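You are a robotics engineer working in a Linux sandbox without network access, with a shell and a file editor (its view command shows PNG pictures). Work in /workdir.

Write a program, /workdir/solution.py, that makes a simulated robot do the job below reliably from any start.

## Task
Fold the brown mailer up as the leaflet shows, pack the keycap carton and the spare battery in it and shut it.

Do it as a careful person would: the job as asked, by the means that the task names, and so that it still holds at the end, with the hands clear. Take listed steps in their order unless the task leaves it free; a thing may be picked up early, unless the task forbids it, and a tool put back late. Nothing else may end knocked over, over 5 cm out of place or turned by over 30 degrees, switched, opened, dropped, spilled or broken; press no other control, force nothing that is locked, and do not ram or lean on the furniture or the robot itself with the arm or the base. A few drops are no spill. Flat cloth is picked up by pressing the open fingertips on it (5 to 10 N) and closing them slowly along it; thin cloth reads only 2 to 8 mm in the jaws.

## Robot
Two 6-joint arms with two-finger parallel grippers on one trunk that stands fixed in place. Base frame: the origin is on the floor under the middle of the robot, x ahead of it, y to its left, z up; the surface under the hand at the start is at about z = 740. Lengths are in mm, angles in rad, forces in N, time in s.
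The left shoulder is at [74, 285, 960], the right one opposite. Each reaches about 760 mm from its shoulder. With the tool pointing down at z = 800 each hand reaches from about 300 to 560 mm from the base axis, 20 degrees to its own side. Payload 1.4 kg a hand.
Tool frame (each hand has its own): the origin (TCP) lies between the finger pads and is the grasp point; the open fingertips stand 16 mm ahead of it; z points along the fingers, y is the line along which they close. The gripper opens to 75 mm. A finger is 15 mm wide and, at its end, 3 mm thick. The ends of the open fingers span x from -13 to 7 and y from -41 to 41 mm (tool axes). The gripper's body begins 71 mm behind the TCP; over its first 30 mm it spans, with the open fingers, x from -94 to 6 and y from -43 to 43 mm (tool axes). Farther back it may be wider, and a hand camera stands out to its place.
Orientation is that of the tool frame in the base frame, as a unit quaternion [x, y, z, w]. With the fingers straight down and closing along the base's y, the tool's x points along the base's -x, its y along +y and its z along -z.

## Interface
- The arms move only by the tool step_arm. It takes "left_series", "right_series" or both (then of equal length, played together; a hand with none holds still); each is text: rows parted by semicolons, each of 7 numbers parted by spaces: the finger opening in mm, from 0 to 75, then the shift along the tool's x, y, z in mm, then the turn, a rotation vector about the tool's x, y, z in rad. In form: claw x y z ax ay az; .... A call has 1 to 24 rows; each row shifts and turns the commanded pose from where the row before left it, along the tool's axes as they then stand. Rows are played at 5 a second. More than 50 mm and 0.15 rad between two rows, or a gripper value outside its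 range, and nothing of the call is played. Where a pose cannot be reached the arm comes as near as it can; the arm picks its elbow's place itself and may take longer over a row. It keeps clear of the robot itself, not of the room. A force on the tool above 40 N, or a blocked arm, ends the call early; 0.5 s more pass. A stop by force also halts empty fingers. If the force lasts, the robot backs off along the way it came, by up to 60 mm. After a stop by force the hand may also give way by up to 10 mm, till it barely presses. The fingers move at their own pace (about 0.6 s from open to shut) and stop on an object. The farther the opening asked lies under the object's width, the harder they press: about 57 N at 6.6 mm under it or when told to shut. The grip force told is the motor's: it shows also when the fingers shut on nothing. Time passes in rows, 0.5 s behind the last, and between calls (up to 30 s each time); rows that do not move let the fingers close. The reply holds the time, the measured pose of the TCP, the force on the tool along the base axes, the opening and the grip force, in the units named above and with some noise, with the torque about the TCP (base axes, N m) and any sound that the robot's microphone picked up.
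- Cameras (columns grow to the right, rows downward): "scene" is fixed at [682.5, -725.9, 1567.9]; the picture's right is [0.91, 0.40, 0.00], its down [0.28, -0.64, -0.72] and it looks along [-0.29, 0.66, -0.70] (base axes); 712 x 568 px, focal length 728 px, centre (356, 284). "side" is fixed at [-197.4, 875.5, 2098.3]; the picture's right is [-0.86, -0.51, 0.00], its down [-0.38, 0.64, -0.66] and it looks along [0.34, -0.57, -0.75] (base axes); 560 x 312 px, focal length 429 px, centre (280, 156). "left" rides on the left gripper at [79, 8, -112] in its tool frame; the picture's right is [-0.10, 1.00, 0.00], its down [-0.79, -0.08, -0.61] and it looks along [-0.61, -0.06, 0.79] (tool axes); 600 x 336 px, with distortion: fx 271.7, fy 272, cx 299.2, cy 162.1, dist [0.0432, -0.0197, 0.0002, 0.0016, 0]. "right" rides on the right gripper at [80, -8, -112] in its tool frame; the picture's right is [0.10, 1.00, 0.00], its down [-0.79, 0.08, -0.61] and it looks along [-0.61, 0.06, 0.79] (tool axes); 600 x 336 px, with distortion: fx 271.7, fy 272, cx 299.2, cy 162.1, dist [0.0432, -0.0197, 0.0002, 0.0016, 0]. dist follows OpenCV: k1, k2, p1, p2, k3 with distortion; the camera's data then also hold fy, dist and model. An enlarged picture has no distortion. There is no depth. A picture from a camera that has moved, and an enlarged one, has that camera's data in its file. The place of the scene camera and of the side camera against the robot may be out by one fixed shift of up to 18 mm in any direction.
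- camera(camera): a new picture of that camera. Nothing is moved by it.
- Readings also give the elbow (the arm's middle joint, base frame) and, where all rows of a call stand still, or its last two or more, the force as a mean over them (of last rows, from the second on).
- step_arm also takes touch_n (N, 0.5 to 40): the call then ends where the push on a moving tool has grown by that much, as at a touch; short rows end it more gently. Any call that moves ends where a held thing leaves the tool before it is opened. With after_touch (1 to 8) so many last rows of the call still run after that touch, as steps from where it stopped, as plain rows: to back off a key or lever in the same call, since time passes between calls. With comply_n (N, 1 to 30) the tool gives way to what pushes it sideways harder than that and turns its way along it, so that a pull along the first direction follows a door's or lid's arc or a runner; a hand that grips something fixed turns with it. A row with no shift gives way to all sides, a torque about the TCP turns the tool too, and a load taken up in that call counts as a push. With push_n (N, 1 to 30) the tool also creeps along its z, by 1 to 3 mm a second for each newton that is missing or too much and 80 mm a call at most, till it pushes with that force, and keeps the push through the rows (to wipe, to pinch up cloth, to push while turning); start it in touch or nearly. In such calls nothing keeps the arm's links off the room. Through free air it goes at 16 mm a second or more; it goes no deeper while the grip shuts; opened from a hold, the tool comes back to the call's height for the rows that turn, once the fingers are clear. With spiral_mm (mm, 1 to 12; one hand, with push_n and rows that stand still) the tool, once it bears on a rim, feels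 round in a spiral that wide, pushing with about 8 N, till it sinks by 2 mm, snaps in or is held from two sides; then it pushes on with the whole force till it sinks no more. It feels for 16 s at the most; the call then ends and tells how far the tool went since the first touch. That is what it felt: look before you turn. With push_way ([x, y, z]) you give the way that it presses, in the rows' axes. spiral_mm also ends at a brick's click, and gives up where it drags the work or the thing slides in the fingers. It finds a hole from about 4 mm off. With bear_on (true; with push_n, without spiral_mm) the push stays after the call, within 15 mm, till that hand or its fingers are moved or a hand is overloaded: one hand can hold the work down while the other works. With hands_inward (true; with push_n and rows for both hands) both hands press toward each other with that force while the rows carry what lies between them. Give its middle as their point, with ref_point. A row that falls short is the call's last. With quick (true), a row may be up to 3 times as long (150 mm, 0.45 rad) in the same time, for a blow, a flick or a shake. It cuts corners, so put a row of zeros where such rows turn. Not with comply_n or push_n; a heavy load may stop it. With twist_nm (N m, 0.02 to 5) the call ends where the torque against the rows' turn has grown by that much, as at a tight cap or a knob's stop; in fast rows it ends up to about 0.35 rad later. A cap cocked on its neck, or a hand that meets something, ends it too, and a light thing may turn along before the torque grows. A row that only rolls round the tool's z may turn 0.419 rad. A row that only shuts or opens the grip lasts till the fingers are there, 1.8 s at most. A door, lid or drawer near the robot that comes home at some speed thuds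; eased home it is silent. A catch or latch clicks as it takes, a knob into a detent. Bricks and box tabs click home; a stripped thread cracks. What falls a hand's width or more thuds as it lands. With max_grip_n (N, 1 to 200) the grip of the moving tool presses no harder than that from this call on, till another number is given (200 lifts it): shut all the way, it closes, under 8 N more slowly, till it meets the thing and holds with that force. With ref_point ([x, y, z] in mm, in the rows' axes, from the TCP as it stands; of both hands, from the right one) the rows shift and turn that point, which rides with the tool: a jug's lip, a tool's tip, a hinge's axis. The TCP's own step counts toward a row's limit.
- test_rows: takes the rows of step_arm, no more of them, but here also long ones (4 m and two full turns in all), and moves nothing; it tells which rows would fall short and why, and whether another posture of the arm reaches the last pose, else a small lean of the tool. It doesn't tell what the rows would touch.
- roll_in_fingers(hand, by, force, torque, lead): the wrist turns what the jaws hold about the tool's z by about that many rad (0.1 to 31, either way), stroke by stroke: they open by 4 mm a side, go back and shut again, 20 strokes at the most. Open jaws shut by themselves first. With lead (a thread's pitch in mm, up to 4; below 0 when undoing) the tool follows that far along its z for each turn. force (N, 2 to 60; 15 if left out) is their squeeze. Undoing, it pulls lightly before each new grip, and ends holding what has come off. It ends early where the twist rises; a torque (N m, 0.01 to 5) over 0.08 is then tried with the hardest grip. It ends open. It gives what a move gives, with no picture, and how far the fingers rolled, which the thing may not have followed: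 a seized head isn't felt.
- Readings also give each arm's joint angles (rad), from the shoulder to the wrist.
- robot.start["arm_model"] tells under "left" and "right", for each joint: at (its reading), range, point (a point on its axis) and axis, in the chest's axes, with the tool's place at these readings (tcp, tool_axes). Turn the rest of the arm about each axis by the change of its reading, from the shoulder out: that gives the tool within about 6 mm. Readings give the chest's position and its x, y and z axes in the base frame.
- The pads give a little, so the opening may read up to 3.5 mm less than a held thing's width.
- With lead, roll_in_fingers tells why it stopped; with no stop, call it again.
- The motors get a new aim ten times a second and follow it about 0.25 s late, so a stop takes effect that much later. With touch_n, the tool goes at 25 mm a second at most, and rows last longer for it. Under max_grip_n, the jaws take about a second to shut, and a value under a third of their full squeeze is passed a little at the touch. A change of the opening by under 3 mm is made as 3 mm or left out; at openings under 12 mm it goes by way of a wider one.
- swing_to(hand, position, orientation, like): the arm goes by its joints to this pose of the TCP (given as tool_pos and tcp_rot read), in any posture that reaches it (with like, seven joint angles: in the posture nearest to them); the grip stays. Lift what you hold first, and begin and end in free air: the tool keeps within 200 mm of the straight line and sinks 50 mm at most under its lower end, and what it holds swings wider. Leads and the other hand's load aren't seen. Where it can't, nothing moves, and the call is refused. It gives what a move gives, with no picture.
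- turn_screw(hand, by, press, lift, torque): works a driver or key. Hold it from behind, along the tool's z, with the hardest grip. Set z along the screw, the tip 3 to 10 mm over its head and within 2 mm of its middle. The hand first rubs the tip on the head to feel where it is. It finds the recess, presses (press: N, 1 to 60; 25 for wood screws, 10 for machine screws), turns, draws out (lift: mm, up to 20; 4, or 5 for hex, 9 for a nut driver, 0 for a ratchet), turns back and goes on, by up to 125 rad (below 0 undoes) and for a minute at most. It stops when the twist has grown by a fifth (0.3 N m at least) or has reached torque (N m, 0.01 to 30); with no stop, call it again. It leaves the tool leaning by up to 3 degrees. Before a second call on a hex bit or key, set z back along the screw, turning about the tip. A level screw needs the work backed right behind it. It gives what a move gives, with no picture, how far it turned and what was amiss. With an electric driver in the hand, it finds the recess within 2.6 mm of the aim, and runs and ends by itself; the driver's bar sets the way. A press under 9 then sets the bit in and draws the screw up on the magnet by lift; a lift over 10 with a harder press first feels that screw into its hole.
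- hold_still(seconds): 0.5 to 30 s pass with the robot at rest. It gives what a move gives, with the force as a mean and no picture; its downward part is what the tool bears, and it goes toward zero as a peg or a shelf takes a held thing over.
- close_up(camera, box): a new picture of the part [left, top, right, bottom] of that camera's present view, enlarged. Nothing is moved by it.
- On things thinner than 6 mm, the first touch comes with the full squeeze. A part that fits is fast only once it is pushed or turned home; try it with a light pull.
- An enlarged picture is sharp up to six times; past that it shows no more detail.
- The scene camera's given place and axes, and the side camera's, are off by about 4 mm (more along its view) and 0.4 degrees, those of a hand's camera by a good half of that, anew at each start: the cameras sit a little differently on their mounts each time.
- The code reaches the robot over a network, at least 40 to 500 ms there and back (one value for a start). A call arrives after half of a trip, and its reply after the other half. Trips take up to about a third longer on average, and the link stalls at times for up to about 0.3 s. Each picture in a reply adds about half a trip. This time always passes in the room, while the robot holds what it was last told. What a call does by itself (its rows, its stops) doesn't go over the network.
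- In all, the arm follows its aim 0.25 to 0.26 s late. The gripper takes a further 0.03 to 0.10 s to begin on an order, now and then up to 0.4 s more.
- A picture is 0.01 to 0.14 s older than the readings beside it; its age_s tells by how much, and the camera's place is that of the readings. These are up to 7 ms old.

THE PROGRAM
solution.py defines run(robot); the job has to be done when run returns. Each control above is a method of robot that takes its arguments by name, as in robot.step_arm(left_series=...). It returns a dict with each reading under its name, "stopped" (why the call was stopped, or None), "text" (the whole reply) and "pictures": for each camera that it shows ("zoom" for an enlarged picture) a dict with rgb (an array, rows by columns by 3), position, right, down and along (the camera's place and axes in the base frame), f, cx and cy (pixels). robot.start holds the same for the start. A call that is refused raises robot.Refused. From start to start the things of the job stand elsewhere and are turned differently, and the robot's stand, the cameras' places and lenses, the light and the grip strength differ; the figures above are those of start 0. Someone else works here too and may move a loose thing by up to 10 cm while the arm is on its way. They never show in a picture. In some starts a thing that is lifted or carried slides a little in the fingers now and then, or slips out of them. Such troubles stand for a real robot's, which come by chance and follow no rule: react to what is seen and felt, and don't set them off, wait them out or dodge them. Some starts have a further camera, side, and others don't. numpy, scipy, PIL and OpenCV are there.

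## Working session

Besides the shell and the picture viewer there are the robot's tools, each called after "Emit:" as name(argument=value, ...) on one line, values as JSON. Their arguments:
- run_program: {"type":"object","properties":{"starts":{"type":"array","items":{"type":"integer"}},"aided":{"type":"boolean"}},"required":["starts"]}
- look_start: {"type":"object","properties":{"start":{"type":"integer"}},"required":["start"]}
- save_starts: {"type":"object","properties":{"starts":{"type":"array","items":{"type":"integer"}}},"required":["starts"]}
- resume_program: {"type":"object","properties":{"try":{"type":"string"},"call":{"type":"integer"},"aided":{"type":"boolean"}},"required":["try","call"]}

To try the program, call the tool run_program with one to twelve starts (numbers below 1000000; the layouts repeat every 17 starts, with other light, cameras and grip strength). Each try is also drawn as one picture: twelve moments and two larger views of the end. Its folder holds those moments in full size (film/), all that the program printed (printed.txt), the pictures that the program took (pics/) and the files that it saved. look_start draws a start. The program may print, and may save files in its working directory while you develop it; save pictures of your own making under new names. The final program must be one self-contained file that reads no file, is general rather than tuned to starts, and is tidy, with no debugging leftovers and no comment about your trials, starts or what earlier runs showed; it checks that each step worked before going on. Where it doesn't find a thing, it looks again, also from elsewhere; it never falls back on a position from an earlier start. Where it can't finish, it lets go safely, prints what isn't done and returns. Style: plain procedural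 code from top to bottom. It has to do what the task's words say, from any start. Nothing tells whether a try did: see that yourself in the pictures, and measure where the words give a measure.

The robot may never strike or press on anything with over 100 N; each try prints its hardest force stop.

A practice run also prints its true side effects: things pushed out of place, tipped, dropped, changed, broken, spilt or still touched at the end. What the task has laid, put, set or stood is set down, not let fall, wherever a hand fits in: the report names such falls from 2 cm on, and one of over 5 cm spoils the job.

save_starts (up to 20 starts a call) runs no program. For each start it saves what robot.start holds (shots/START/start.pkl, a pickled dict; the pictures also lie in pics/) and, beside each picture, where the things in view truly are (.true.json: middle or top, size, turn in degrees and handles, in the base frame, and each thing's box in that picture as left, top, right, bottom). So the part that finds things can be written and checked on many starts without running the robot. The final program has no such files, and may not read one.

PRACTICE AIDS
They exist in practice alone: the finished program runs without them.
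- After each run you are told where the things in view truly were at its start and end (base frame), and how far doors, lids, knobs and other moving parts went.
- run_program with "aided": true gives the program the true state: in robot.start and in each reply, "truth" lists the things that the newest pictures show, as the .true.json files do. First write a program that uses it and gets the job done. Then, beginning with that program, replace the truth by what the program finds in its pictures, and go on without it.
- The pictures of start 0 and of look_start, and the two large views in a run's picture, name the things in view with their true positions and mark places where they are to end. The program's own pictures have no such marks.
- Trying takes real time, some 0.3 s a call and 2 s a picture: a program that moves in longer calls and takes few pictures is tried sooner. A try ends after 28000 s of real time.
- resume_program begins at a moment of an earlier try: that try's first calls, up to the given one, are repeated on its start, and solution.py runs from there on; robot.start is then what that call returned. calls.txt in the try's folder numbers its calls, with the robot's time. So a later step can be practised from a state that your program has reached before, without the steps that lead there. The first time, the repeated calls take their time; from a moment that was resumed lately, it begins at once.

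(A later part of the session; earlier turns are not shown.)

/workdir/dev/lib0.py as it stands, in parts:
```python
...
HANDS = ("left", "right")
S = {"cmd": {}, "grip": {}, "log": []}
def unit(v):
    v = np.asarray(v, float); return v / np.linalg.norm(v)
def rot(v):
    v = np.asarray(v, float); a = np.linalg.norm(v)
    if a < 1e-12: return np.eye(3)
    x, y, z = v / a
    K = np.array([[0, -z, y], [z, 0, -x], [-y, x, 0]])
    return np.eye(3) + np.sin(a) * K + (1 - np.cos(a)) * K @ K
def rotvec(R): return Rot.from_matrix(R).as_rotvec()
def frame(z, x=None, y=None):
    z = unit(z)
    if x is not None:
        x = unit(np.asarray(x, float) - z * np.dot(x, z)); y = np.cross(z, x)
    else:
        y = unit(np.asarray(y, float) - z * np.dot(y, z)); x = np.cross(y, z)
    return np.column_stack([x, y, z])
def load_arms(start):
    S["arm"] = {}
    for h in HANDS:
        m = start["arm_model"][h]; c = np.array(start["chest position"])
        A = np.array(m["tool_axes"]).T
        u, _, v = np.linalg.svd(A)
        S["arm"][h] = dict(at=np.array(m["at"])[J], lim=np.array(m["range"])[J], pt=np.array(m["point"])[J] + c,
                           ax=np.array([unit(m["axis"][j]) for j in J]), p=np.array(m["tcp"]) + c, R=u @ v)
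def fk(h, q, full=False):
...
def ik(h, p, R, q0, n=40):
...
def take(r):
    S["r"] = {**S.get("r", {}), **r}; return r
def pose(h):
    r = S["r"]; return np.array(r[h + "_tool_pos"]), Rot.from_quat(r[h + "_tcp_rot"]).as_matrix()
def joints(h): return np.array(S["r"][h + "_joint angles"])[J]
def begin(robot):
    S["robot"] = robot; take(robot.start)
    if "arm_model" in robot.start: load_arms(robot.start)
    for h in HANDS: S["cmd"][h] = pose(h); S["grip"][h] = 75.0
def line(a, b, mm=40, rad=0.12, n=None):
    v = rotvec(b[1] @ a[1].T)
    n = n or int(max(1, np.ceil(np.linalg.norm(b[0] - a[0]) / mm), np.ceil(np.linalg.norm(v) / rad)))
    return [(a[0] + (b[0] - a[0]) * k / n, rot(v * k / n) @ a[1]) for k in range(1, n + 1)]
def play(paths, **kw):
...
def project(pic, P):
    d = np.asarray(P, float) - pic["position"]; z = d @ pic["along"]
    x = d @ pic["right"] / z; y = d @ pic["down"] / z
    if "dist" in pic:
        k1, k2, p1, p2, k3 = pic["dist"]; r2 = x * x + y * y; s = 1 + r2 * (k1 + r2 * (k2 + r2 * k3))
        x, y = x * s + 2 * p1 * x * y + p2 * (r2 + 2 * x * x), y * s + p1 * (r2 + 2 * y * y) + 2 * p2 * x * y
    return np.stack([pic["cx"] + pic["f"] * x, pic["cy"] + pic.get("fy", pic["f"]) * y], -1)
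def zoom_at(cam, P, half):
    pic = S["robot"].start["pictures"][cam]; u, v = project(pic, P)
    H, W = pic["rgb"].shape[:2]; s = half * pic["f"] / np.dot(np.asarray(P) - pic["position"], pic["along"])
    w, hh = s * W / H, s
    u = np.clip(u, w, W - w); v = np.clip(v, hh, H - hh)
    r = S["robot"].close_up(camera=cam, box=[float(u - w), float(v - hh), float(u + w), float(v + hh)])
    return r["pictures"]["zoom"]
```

Emit:
run_program(starts=[0])

```text
start 0: the program ran to its end; ended at 96 s after 51 calls; force stops 0; side effects: none; picture: runs/005_start0/film.png
truly, at the start (base frame, mm): brown mailer middle [357.0, -96.0, 741.0], turned -88.0 degrees; keycap carton middle [335.0, -398.0, 748.0], turned -5.0 degrees; brown mailer inside top [361.0, -96.0, 743.0], turned -88.0 degrees; spare battery middle [322.0, 237.0, 749.0], turned -27.0 degrees; brown mailer left front ear middle [271.0, 10.0, 741.0], turned to -0.0 degrees (shut 90.0, open 0.0); brown mailer left outer wall middle [354.0, 23.0, 741.0], turned to -0.0 degrees (shut 90.0, open 0.0); brown mailer left wall top middle [353.0, 56.0, 741.0], turned to 0.0 degrees (shut 90.0, open 0.0); brown mailer left inner wall middle [352.0, 90.0, 741.0], turned to 0.0 degrees (shut 90.0, open 0.0); brown mailer front wall middle [273.0, -99.0, 741.0], turned to 0.0 degrees (shut 90.0, open 0.0); brown mailer left back ear middle [437.0, 15.0, 741.0], turned to 0.0 degrees (shut 90.0, open 0.0); brown mailer back wall middle [442.0, -94.0, 741.0], turned to -0.0 degrees (shut 90.0, open 0.0); brown mailer right front ear middle [277.0, -207.0, 741.0], turned to -0.0 degrees (shut 90.0, open 0.0); brown mailer left lid wing middle [522.0, 8.0, 741.0], turned to 0.0 degrees (shut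 90.0, open 0.0); brown mailer right outer wall middle [360.0, -215.0, 741.0], turned to -0.0 degrees (shut 90.0, open 0.0); brown mailer lid middle [524.0, -92.0, 741.0], turned to -0.0 degrees (shut 90.0, open 0.0); brown mailer right back ear middle [443.0, -203.0, 741.0], turned to 0.0 degrees (shut 90.0, open 0.0)
truly, at the end (base frame, mm): brown mailer middle [357.0, -96.0, 741.0], turned -88.0 degrees; keycap carton middle [335.0, -398.0, 748.0], turned -5.0 degrees; brown mailer inside top [361.0, -96.0, 743.0], turned -88.0 degrees; spare battery middle [322.0, 237.0, 749.0], turned -27.0 degrees; brown mailer right inner wall middle [362.0, -282.0, 741.0], turned to 0.0 degrees (shut 90.0, open 0.0); brown mailer right wall top middle [361.0, -249.0, 741.0], turned to 0.0 degrees (shut 90.0, open 0.0); brown mailer right outer wall middle [360.0, -215.0, 741.0], turned to -0.0 degrees (shut 90.0, open 0.0); brown mailer right front ear middle [277.0, -207.0, 741.0], turned to -0.0 degrees (shut 90.0, open 0.0); brown mailer right back ear middle [443.0, -203.0, 741.0], turned to 0.0 degrees (shut 90.0, open 0.0); brown mailer right lid wing middle [527.0, -191.0, 741.0], turned to 0.0 degrees (shut 90.0, open 0.0); brown mailer front wall middle [273.0, -99.0, 741.0], turned to 0.0 degrees (shut 90.0, open 0.0); brown mailer back wall middle [442.0, -94.0, 741.0], turned to -0.0 degrees (shut 90.0, open 0.0); brown mailer left inner wall middle [352.0, 90.0, 741.0], turned to 0.0 degrees (shut 90.0, open 0.0); brown mailer lid middle [524.0, -92.0, 741.0], turned to -0.0 degrees (shut 90.0, open 0.0); brown mailer left wall top middle [353.0, 56.0, 741.0], turned to 0.0 degrees (shut 90.0, open 0.0); brown mailer left outer wall middle [354.0, 23.0, 741.0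], turned to -0.0 degrees (shut 90.0, open 0.0)
truly, parts that move: brown mailer left front ear turns from 90 (shut) to 0 (open) degrees: -0 at the start, -0 to -0 on the way, -0 at the end; brown mailer left outer wall turns from 90 (shut) to 0 (open) degrees: -0 at the start, -0 to -0 on the way, -0 at the end; brown mailer left wall top turns from 90 (shut) to 0 (open) degrees: 0 at the start, 0 to 0 on the way, 0 at the end; brown mailer left inner wall turns from 90 (shut) to 0 (open) degrees: 0 at the start, 0 to 0 on the way, 0 at the end; brown mailer front wall turns from 90 (shut) to 0 (open) degrees: 0 at the start, 0 to 0 on the way, 0 at the end; brown mailer left back ear turns from 90 (shut) to 0 (open) degrees: 0 at the start, 0 to 0 on the way, 0 at the end; brown mailer back wall turns from 90 (shut) to 0 (open) degrees: -0 at the start, -0 to -0 on the way, -0 at the end; brown mailer right front ear turns from 90 (shut) to 0 (open) degrees: -0 at the start, -0 to -0 on the way, -0 at the end
[-0.26, 0.3, 2.91, -1.54, 0.79, -2.06] 95.61375610923842
[-0.44, 0.35, 2.69, -1.47, 0.6, 2.06] 46.74183051813137
[-0.26, -0.15, 2.83, -1.11, 0.77, -0.85] 0.003146519448690268
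```

```bash
cd /workdir; python3 - <<'E'
import pickle,cv2,numpy as np
np.set_printoptions(precision=2,suppress=True,linewidth=200)
o=pickle.load(open('runs/005_start0/grip.pkl','rb'))
cv2.imwrite('pics/g.png',np.vstack([np.hstack([x[3]['rgb'],x[4]['rgb']]) for x in o])[:,:,::-1])
L=pickle.load(open('runs/005_start0/lag.pkl','rb'))
for h in ('left','right'):
    l=[x for x in L if x[0]==h]
    d=np.degrees([x[1]-x[3] for x in l]); s=np.array([x[1]-x[2] for x in l])
    for j in range(6):
        pos=d[s[:,j]>0.01,j]; neg=d[s[:,j]<-0.01,j]
        print(h,j,'pos %.2f +-%.2f neg %.2f +-%.2f'%(pos.mean(),pos.std(),neg.mean(),neg.std()))
E
```

```text
left 0 pos -1.74 +-3.92 neg -0.86 +-4.87
left 1 pos 8.93 +-7.28 neg 6.11 +-6.32
left 2 pos -4.29 +-9.17 neg -9.81 +-12.26
left 3 pos 17.52 +-17.90 neg 16.37 +-16.68
left 4 pos -3.00 +-3.56 neg -2.51 +-4.11
left 5 pos 3.00 +-2.14 neg 1.42 +-2.28
right 0 pos -9.97 +-6.34 neg -11.28 +-7.15
right 1 pos 0.73 +-8.17 neg 0.72 +-8.06
right 2 pos -6.87 +-11.98 neg -6.72 +-14.14
right 3 pos 1.89 +-9.64 neg 6.07 +-10.11
right 4 pos -21.54 +-13.48 neg -22.44 +-14.65
right 5 pos 9.57 +-10.05 neg 11.84 +-12.14
```

View /workdir/pics/g.png

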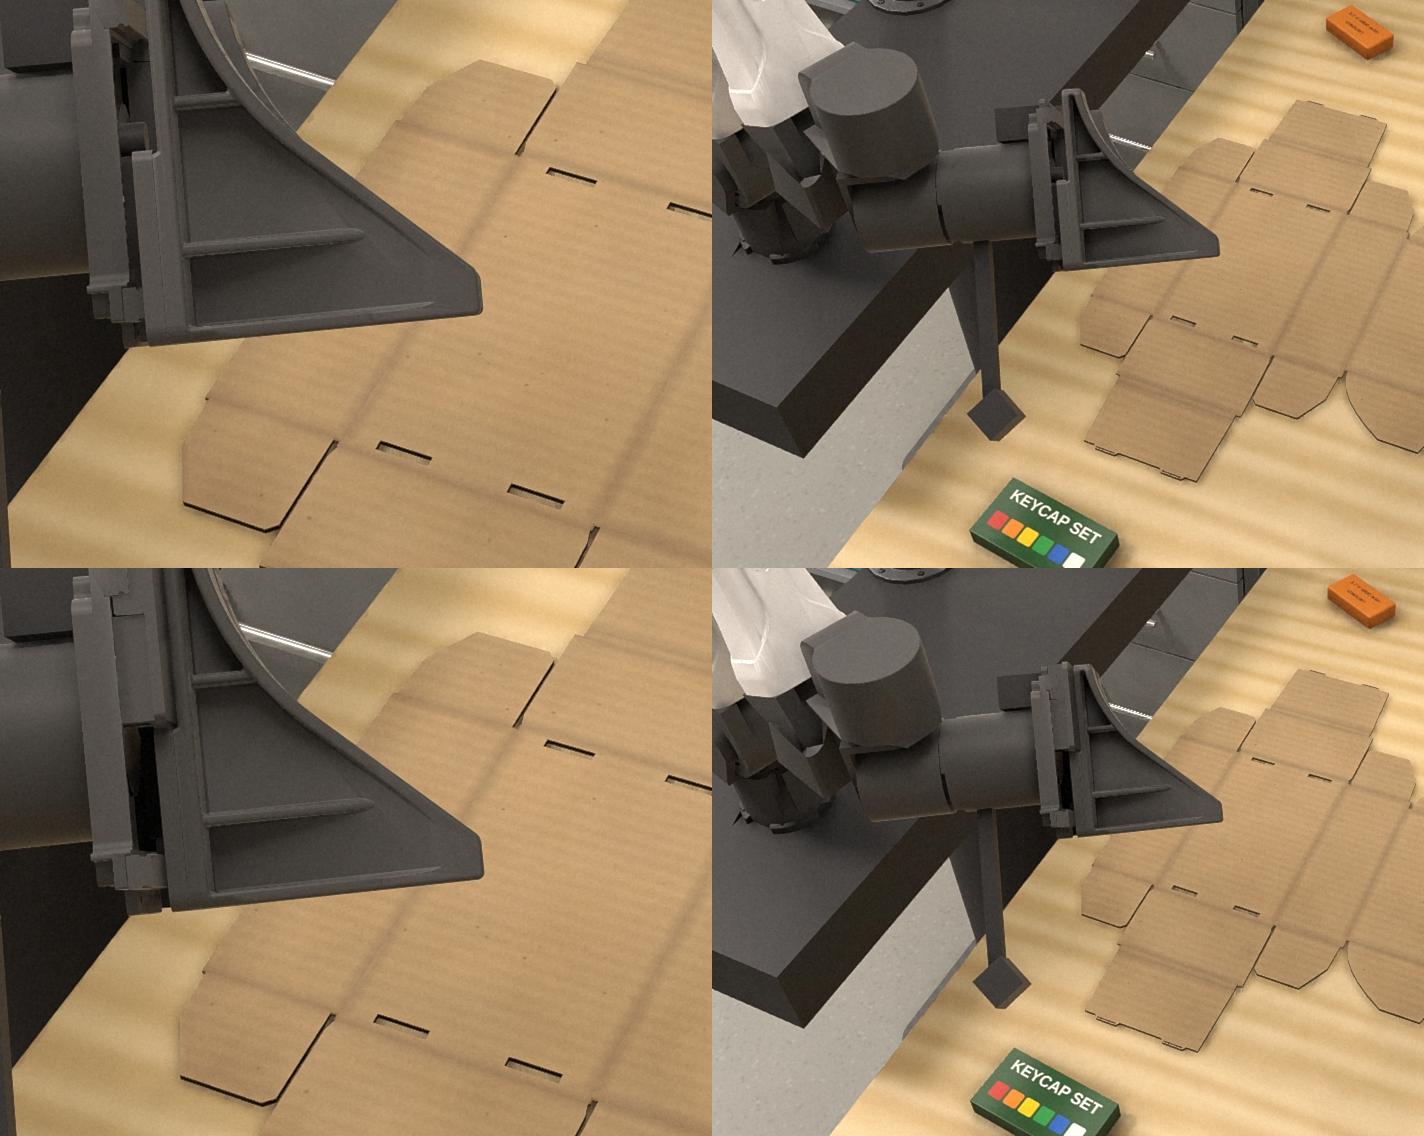

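```bash
cd /workdir; cat > dev/a1.py <<'E'
exec(open('dev/lib0.py').read())
s=pickle.load(open('shots/0/start.pkl','rb')); load_arms(s)
L=pickle.load(open('runs/005_start0/lag.pkl','rb'))
for x in L[:30]:
    h=x[0]; p,R=fk(h,x[1]); pm,Rm=fk(h,x[3])
    print(h,p,x[4][0]-p,np.degrees(rotvec(x[4][1]@R.T)),'fk err',pm-x[4][0],np.degrees(rotvec(x[4][1]@Rm.T)),round(x[5],1))
for x in L[-6:]:
    h=x[0]; p,R=fk(h,x[1]); pm,Rm=fk(h,x[3])
    print(h,p,x[4][0]-p,np.degrees(rotvec(x[4][1]@R.T)),'fk err',pm-x[4][0],np.degrees(rotvec(x[4][1]@Rm.T)),round(x[5],1))
E
python3 dev/a1.py
```

```text
left [392.8 277.5 905.2] [-0.8  0.1  1.2] [-0.3 -0.5  0.5] fk err [-0.5  0.2 -0.3] [-0.1 -0.2 -0.1] 0.0
right [ 396.4 -277.6  844.9] [-0.8  0.7  1.8] [ 0.5 -0.3 -0.5] fk err [ 0.3  0.2 -0. ] [ 0.   0.1 -0.1] 0.0
left [355.9 240.7 843.4] [12.7 12.  18.9] [ 9.   1.8 -9. ] fk err [-0.1  0.4 -0. ] [-0.1  0.   0. ] 0.0
right [ 430.5 -305.5  924.5] [-10.1   1.1  -1.6] [-0.4  1.6  1.6] fk err [0.5 0.3 0.3] [ 0.   0.1 -0.1] 10.7
left [402.6 236.7 856.2] [10.5  3.7 20. ] [ 8.2  0.8 -7.3] fk err [0.4 0.2 0.4] [-0.   0.1 -0.1] 0.0
right [ 393.8 -264.   959.7] [-3.5  1.3 -8.5] [-0.7  0.5  1. ] fk err [ 0.4 -0.2  0.4] [ 0.1  0.1 -0. ] 0.0
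left [391.3 230.5 887. ] [11.2  1.7 14.2] [ 8.7  2.2 -7.9] fk err [0.2 0.2 0.1] [ 0. -0. -0.] 0.0
right [ 378.3 -203.3  952.1] [-4.   1.5 -8.2] [0.3 0.1 1.1] fk err [-0.1 -0.4 -0.2] [-0.  -0.1 -0. ] 0.0
left [360.3 208.  894. ] [ 9.1  6.6 14.3] [ 9.3  1.5 -7.3] fk err [ 0.   0.2 -0. ] [-0.  0. -0.] 0.0
right [ 330.1 -210.1  934.5] [-1.8  0.2 -7.7] [-0.3 -0.3  1.5] fk err [-0.   0.  -0.4] [0.1 0.  0.1] 0.0
left [343.9 303.1 883.8] [20.2  5.9 31.6] [ 9.3  1.1 -8.5] fk err [-0.  -0.1  0.5] [ 0.1  0.1 -0.1] 0.0
right [ 368.5 -286.2  850.9] [-1.1 -0.7 -7.1] [-0.9  0.3  0.9] fk err [ 0.2 -0.3  0.3] [-0.1  0.1 -0.1] 0.0
left [433.9 245.2 930.9] [ 11.  -11.6  20.5] [ 8.   1.1 -7.8] fk err [ 0.2 -0.3 -0.4] [-0.  0. -0.] 0.0
right [ 372.8 -195.4  900. ] [-5.2 -1.9 -5.1] [ 0.3 -0.   0.9] fk err [0.3 0.1 0.6] [-0.1  0.1  0. ] 0.0
left [431.3 306.2 841.8] [ 15.  -57.4  90.8] [ -1.1 -10.8 -13.7] fk err [0.4 0.  0.3] [ 0.   0.1 -0. ] 0.0
right [ 369.8 -221.9  925.3] [ -0.3  13.9 -20.4] [-10.3   7.7   5.6] fk err [ 0.4 -0.3  0.2] [ 0.1  0.1 -0. ] 0.0
left [416.2 300.8 871.9] [ 10.3 -50.6  80.5] [ -0.1  -9.8 -13.2] fk err [0.1 0.4 0.4] [-0.   0.1 -0.1] 0.0
right [ 337.9 -193.3  946.8] [ -3.2  13.7 -20.2] [-9.4  7.1  5.8] fk err [-0.  -0.  -0.1] [ 0.1 -0.   0. ] 0.0
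left [433.6 250.3 944.3] [-32.2 -28.6  66.7] [ 3.8 -8.9 -4. ] fk err [-0.3  0.   0.1] [-0.1  0.   0. ] 30.9
right [ 324.9 -222.2  913.7] [ -3.7   6.9 -12. ] [-9.1  7.1  5.4] fk err [-0.1 -0.6  0.2] [ 0.1 -0.1  0. ] 0.0
left [426.6 217.1 854.9] [ 14.  -27.1  66.4] [  2.5 -14.5  -5. ] fk err [0.2 0.  0.2] [0. 0. 0.] 0.0
right [ 361.3 -258.4  955.9] [  6.1  18.5 -13.6] [-10.7   7.7   5.5] fk err [-0.1  0.3  0.1] [-0.  -0.  -0.1] 0.0
left [438.4 233.7 905. ] [ -4.9 -30.   67.2] [  2.6 -14.   -4. ] fk err [-0.  -0.4  0.1] [-0.   0.1  0. ] 4.8
right [ 417.2 -242.7  874.6] [ -7.3   8.2 -19.9] [-9.7  6.6  4.7] fk err [ 0.1 -0.3  0.4] [0.  0.1 0. ] 0.0
left [321.2 233.8 849.4] [ 20.3 -19.3  37.5] [  2.7 -13.5  -4.8] fk err [0.6 0.  0.4] [-0.   0.1 -0.1] 0.0
right [ 368.8 -200.8  845.2] [-13.2  -2.3 -23.9] [-10.5   7.9   5.2] fk err [0.2 0.1 0.6] [ 0.   0.1 -0.1] 0.0
left [378.7 307.2 933.1] [ -0.3 -30.6  54.7] [  3.4 -14.7  -4.8] fk err [0.2 0.1 0.2] [-0.  0. -0.] 0.0
right [ 433.3 -294.8  943.8] [  4.9  26.8 -15. ] [-9.5  7.2  5.9] fk err [ 0.   0.1 -0. ] [-0.  -0.1 -0.1] 0.0
left [459.7 284.  908.4] [-37.4 -25.   77.7] [ 2.3 -7.8 -4.6] fk err [0.5 0.4 0.2] [-0.1  0.1 -0.1] 47.0
right [ 425.8 -248.7  881.3] [-0.4  2.2 -6.7] [-18.4   8.4   8.1] fk err [ 0.2 -0.1  0.3] [-0.1 -0.   0. ] 0.0
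left [405.4 291.3 921.3] [ 39.7  14.4 -12. ] [ -1.9 -22.8   0.5] fk err [0.2 0.4 0.4] [-0.   0.  -0.1] 0.0
right [ 383.7 -209.1  898.4] [-26.2 -36.8 -11.5] [-33.6  -5.9  33.6] fk err [-0.2  0.  -0.2] [-0.1 -0.   0. ] 0.0
left [343.8 266.4 934.7] [ 47.1  16.9 -30.8] [ -2.  -24.2   0.5] fk err [0.  0.3 0.4] [-0.   0.  -0.1] 0.0
right [ 432.4 -263.5  859.8] [ -1.1 -12.7  25.8] [-34.4  -7.3  33.9] fk err [ 0.1 -0.2  0.2] [-0. -0.  0.] 0.0
left [328.1 282.8 938.5] [ 47.6  15.7 -39.3] [ -1.  -24.8   0.3] fk err [ 0.5 -0.1  0.5] [0.1 0.  0.1] 0.0
right [ 380.7 -212.1  866. ] [-17.1 -55.4  -5.3] [-33.5  -6.   33.8] fk err [-0.3 -0.2  0.2] [ 0.  -0.1 -0. ] 0.0
```

```bash
cd /workdir; cat > dev/e2.py <<'E'
def okq(h,p,R,q0,m=0.05):
    q,e=ik(h,p,R,q0); lim=S["arm"][h]["lim"]
    return q, e<0.1 and np.all(q>lim[:,0]+m) and np.all(q<lim[:,1]-m)
def jpath(h,q0,q1,step=0.08):
    n=int(max(1,np.ceil(np.abs(q1-q0).max()/step)))
    while True:
        P=[fk(h,q0+(q1-q0)*k/n) for k in range(n+1)]
        if all(np.linalg.norm(a[0]-b[0])<45 and np.linalg.norm(rotvec(a[1].T@b[1]))<0.14 for a,b in zip(P,P[1:])): return P[1:]
        n+=1
def run(robot):
    begin(robot); out = []
    D = frame([0,0,-1], [-1,0,0]); rng = np.random.default_rng(0); log = []
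    Q={h:ik(h,*pose(h),joints(h))[0] for h in HANDS}
    def jgo(T,step=0.08):
        play({h:jpath(h,Q[h],T[h],step) for h in T}); Q.update(T)
        if "short" in S["r"]["text"]: print(S["r"]["text"])
    cam = robot.start["pictures"]["scene"]["position"]
    jgo({"left":ik("left",np.array([330,250,900.]),D,Q["left"])[0]})
    h="right"; home=Q[h].copy(); done=0
    for want in (0,0,0):
      for k in range(400):
        P=np.array([430., -350, 930])+rng.uniform(-80,80,3); v=unit(cam-P)
        R=frame(rng.normal(size=3)-[0,0,.5],x=v); R=frame(np.cross(v,R[:,1]),x=v*(1 if done!=1 else -1))
        if R[2,2]>0.0: continue
        q,ok=okq(h,P,R,home)
        if ok and fk(h,q,True)[2][3:,2].min()>880: break
      else: done+=1; continue
      done+=1; jgo({h:q})
      for g in (40,0):
        S["grip"][h]=g; play({h: [S["cmd"][h]] * 3})
        p, Rm = pose(h)
        out.append((p, Rm, g, zoom_at("scene", p - 30 * Rm[:, 2], 70), zoom_at("scene", p - 100 * Rm[:, 2], 170)))
      jgo({h:home})
    pickle.dump(out, open("grip.pkl", "wb"))
    S["grip"][h]=75
    for k in range(30):
        T={}
        for h, c in (("right", [380, -250, 860]), ("left", [380, 250, 860])):
            while True:
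                q,ok=okq(h,c + rng.uniform(-50, 50, 3), rot(rng.uniform(-.3, .3, 3)) @ D,Q[h])
                if ok: break
            T[h]=q
        q0=dict(Q); jgo(T,0.08 if k%2 else 0.02)
        for h in HANDS: log.append((h, Q[h], q0[h], joints(h), pose(h), ik(h,*pose(h),joints(h))[0]))
    pickle.dump(log, open("lag.pkl", "wb"))
    cal=[]
    for h,o,sg in (("left","right",1),("right","left",-1)):
        jgo({o:ik(o,np.array([330,-sg*450,900.]),D,Q[o])[0]})
        for k in range(12):
            while True:
                P=np.array([380,-96+sg*60,840.])+rng.uniform(-1,1,3)*[60,60,40]
                R=rot(np.array([-sg*rng.uniform(0,.8),rng.uniform(-.4,.4),0]))@rot([0,0,-sg*rng.uniform(-.5,1.8)])@D
                q,ok=okq(h,P,R,Q[h])
                if ok: break
            jgo({h:q}); robot.hold_still(seconds=.5)
            r=take(robot.camera(camera=h))
            cal.append((h,Q[h],joints(h),pose(h),r["pictures"][h]))
    pickle.dump(cal, open("cal.pkl", "wb"))
E
cat dev/lib0.py dev/e2.py > solution.py
```

```text
(no output)
```

Emit:
run_program(starts=[0])

```text
start 0: the program ran to its end; ended at 277 s after 139 calls; force stops 0; side effects: none; picture: runs/006_start0/film.png
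truly, at the start (base frame, mm): brown mailer middle [357.0, -96.0, 741.0], turned -88.0 degrees; keycap carton middle [335.0, -398.0, 748.0], turned -5.0 degrees; brown mailer inside top [361.0, -96.0, 743.0], turned -88.0 degrees; spare battery middle [322.0, 237.0, 749.0], turned -27.0 degrees; brown mailer left front ear middle [271.0, 10.0, 741.0], turned to -0.0 degrees (shut 90.0, open 0.0); brown mailer left outer wall middle [354.0, 23.0, 741.0], turned to -0.0 degrees (shut 90.0, open 0.0); brown mailer left wall top middle [353.0, 56.0, 741.0], turned to 0.0 degrees (shut 90.0, open 0.0); brown mailer left inner wall middle [352.0, 90.0, 741.0], turned to 0.0 degrees (shut 90.0, open 0.0); brown mailer front wall middle [273.0, -99.0, 741.0], turned to 0.0 degrees (shut 90.0, open 0.0); brown mailer left back ear middle [437.0, 15.0, 741.0], turned to 0.0 degrees (shut 90.0, open 0.0); brown mailer back wall middle [442.0, -94.0, 741.0], turned to -0.0 degrees (shut 90.0, open 0.0); brown mailer right front ear middle [277.0, -207.0, 741.0], turned to -0.0 degrees (shut 90.0, open 0.0); brown mailer left lid wing middle [522.0, 8.0, 741.0], turned to 0.0 degrees (shut 90.0, open 0.0); brown mailer right outer wall middle [360.0, -215.0, 741.0], turned to -0.0 degrees (shut 90.0, open 0.0); brown mailer lid middle [524.0, -92.0, 741.0], turned to -0.0 degrees (shut 90.0, open 0.0); brown mailer right back ear middle [443.0, -203.0, 741.0], turned to 0.0 degrees (shut 90.0, open 0.0)
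truly, at the end (base frame, mm): brown mailer middle [357.0, -96.0, 741.0], turned -88.0 degrees; keycap carton middle [335.0, -398.0, 748.0], turned -5.0 degrees; brown mailer inside top [361.0, -96.0, 743.0], turned -88.0 degrees; spare battery middle [322.0, 237.0, 749.0], turned -27.0 degrees; brown mailer right back ear middle [443.0, -203.0, 741.0], turned to 0.0 degrees (shut 90.0, open 0.0); brown mailer right outer wall middle [360.0, -215.0, 741.0], turned to -0.0 degrees (shut 90.0, open 0.0); brown mailer right wall top middle [361.0, -249.0, 741.0], turned to 0.0 degrees (shut 90.0, open 0.0); brown mailer right lid wing middle [527.0, -191.0, 741.0], turned to 0.0 degrees (shut 90.0, open 0.0); brown mailer right inner wall middle [362.0, -282.0, 741.0], turned to 0.0 degrees (shut 90.0, open 0.0); brown mailer back wall middle [442.0, -94.0, 741.0], turned to -0.0 degrees (shut 90.0, open 0.0); brown mailer lid middle [524.0, -92.0, 741.0], turned to -0.0 degrees (shut 90.0, open 0.0); brown mailer right front ear middle [277.0, -207.0, 741.0], turned to -0.0 degrees (shut 90.0, open 0.0); brown mailer front wall middle [273.0, -99.0, 741.0], turned to 0.0 degrees (shut 90.0, open 0.0); brown mailer tuck flap middle [604.0, -89.0, 741.0], turned to -0.0 degrees (shut 90.0, open 0.0); brown mailer left back ear middle [437.0, 15.0, 741.0], turned to 0.0 degrees (shut 90.0, open 0.0); brown mailer left lid wing middle [522.0, 8.0, 741.0], turned to 0.0 degrees (shut 90.0, open 0.0)
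truly, parts that move: brown mailer left front ear turns from 90 (shut) to 0 (open) degrees: -0 at the start, -0 to -0 on the way, -0 at the end; brown mailer left outer wall turns from 90 (shut) to 0 (open) degrees: -0 at the start, -0 to -0 on the way, -0 at the end; brown mailer left wall top turns from 90 (shut) to 0 (open) degrees: 0 at the start, 0 to 0 on the way, 0 at the end; brown mailer left inner wall turns from 90 (shut) to 0 (open) degrees: 0 at the start, 0 to 0 on the way, 0 at the end; brown mailer front wall turns from 90 (shut) to 0 (open) degrees: 0 at the start, 0 to 0 on the way, 0 at the end; brown mailer left back ear turns from 90 (shut) to 0 (open) degrees: 0 at the start, 0 to 0 on the way, 0 at the end; brown mailer back wall turns from 90 (shut) to 0 (open) degrees: -0 at the start, -0 to -0 on the way, -0 at the end; brown mailer right front ear turns from 90 (shut) to 0 (open) degrees: -0 at the start, -0 to -0 on the way, -0 at the end
```

```bash
cd /workdir; d=$(ls -d runs/* | tail -1); head -30 $d/printed.txt; python3 - $d <<'E'
import pickle,cv2,numpy as np,sys
d=sys.argv[1]
np.set_printoptions(precision=2,suppress=True,linewidth=200)
o=pickle.load(open(d+'/grip.pkl','rb'))
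cv2.imwrite('pics/g.png',np.vstack([np.hstack([x[3]['rgb'],x[4]['rgb']]) for x in [o[0],o[1],o[2]]])[:,:,::-1])
L=pickle.load(open(d+'/lag.pkl','rb'))
for h in ('left','right'):
    l=[x for x in L if x[0]==h]
    dd=np.degrees([x[1]-x[3] for x in l]); s=np.array([x[1]-x[2] for x in l])
    for j in range(6):
        pos=dd[s[:,j]>0.04,j]; neg=dd[s[:,j]<-0.04,j]
        print(h,j,'pos %.2f +-%.2f neg %.2f +-%.2f'%(pos.mean(),pos.std(),neg.mean(),neg.std()))
C=pickle.load(open(d+'/cal.pkl','rb'))
cv2.imwrite('pics/c.png',np.vstack([np.hstack([C[r*3+c][4]['rgb'] for c in range(3)]) for r in (0,1,5)])[:,:,::-1])
E
```

```text
left 0 pos 0.46 +-0.13 neg -0.18 +-0.10
left 1 pos 0.73 +-0.23 neg -0.60 +-0.19
left 2 pos 0.47 +-0.17 neg -0.59 +-0.31
left 3 pos 0.23 +-0.19 neg -0.55 +-0.19
left 4 pos 0.48 +-0.14 neg -0.38 +-0.12
left 5 pos 0.43 +-0.15 neg -0.32 +-0.18
right 0 pos 0.36 +-0.14 neg -0.13 +-0.08
right 1 pos 0.97 +-0.16 neg -0.38 +-0.16
right 2 pos 0.40 +-0.20 neg -0.93 +-0.19
right 3 pos 0.44 +-0.12 neg -0.42 +-0.22
right 4 pos 0.38 +-0.11 neg -0.49 +-0.17
right 5 pos 0.52 +-0.18 neg -0.14 +-0.15
```

View /workdir/pics/g.png

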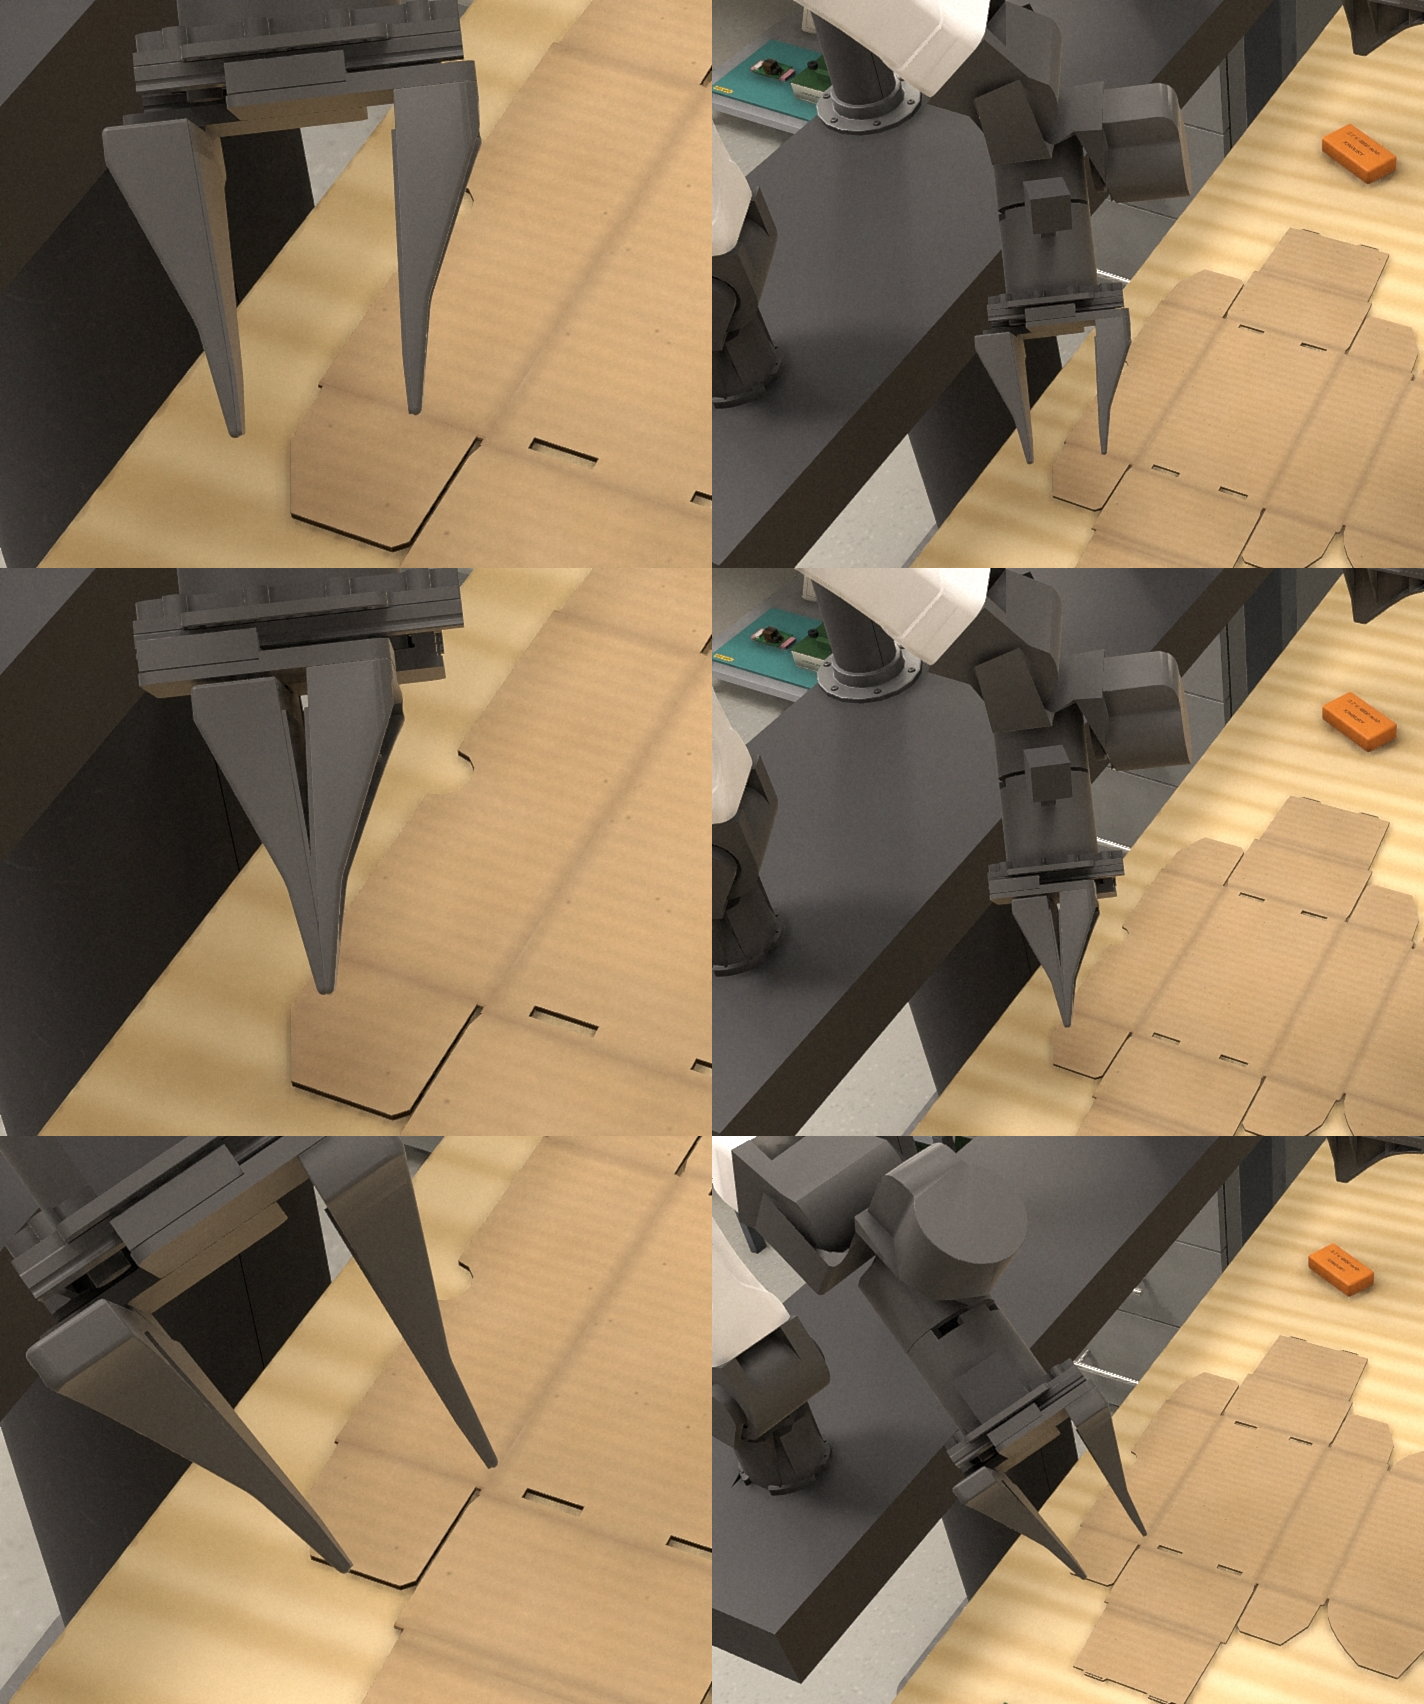

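View /workdir/pics/c.png

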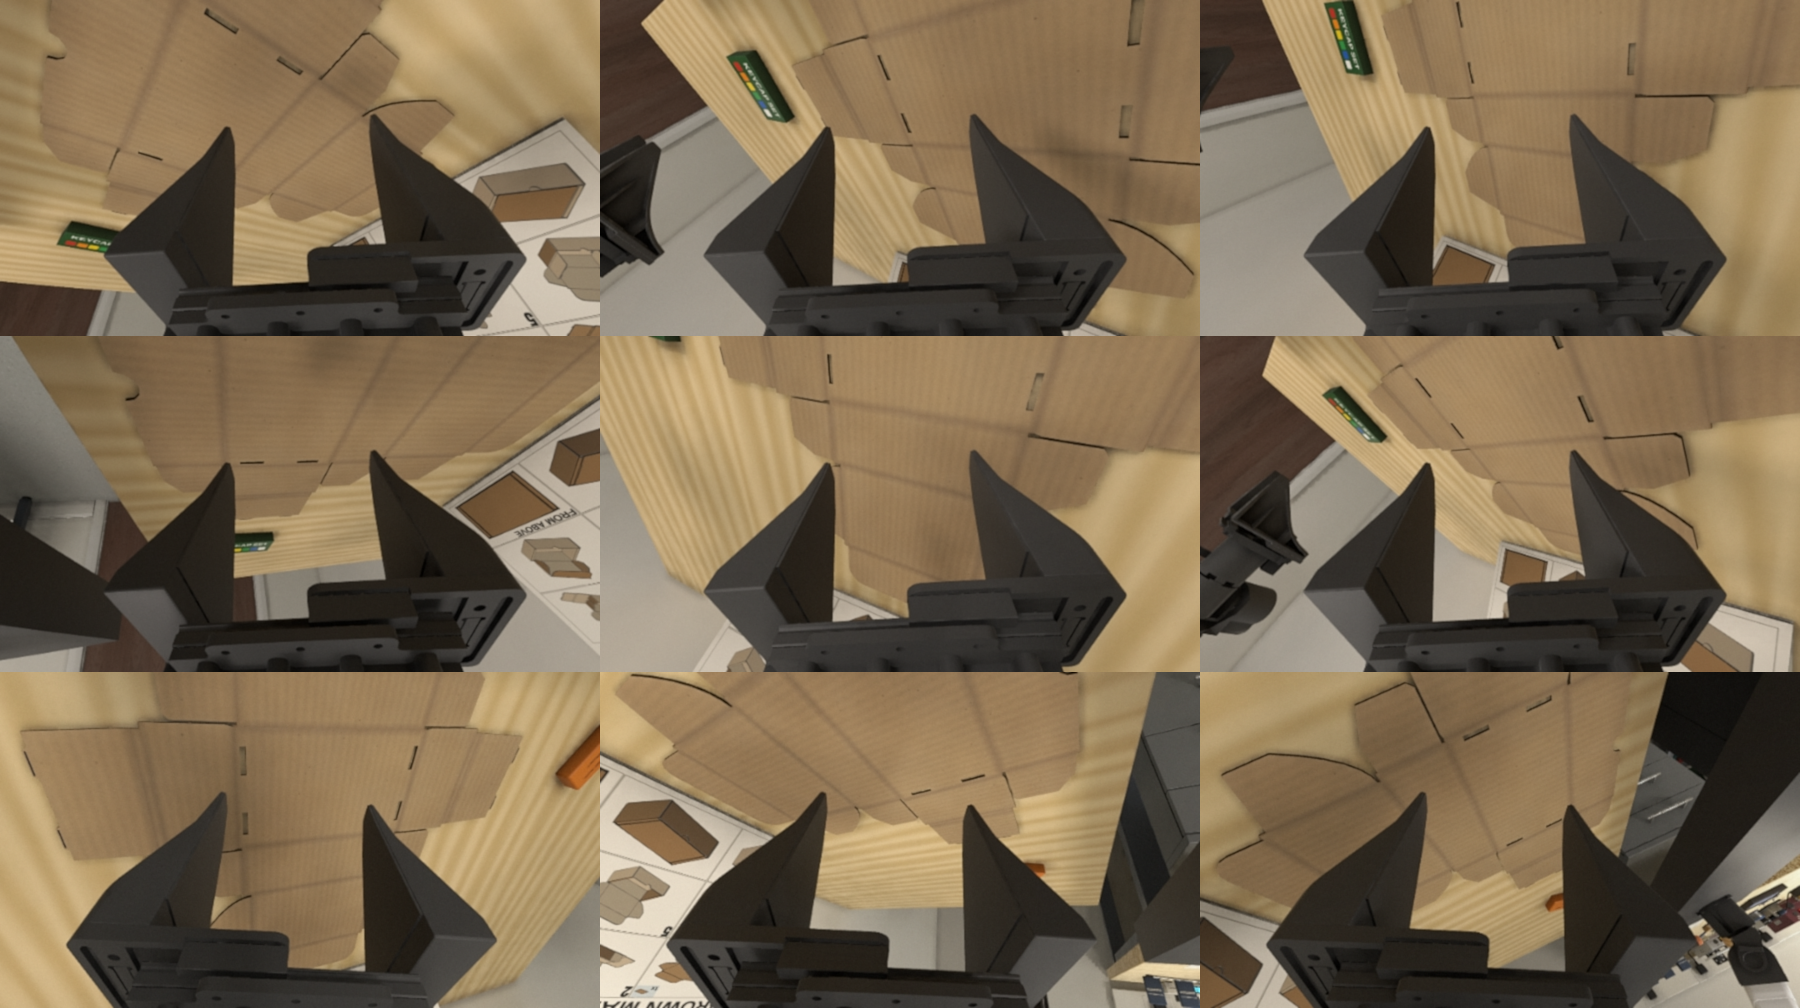

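```bash
cd /workdir; cat > dev/a2.py <<'E'
exec(open('dev/lib0.py').read())
import cv2
ims=[]
for i in range(17):
    s=pickle.load(open(f'shots/{i}/start.pkl','rb'))
    X,Y=np.meshgrid(np.arange(950,0,-3.),np.arange(600,-600,-3.),indexing='ij')
    P=np.stack([X,Y,X*0+740],-1)
    out=None
    for c in ('side','scene'):
        uv=project(s['pictures'][c],P).astype('f4'); im=cv2.remap(s['pictures'][c]['rgb'],uv[...,0],uv[...,1],cv2.INTER_LINEAR)
        if out is None: out=im
        else:
            k=im.sum(-1)>170; out[k]=im[k]
    out=out[:,:,::-1].copy()
    for x in range(0,950,200): cv2.line(out,(0,(950-x)//3),(400,(950-x)//3),(255,0,0))
    for y in (-300,0,300): cv2.line(out,((600-y)//3,0),((600-y)//3,320),(255,0,0))
    cv2.putText(out,str(i),(5,25),0,.9,(0,0,255),2)
    ims.append(out)
ims+=[ims[0]*0]*3
cv2.imwrite('pics/top.png',np.vstack([np.hstack(ims[r*4:r*4+4]) for r in range(5)]))
E
python3 dev/a2.py
```

```text
(no output)
```

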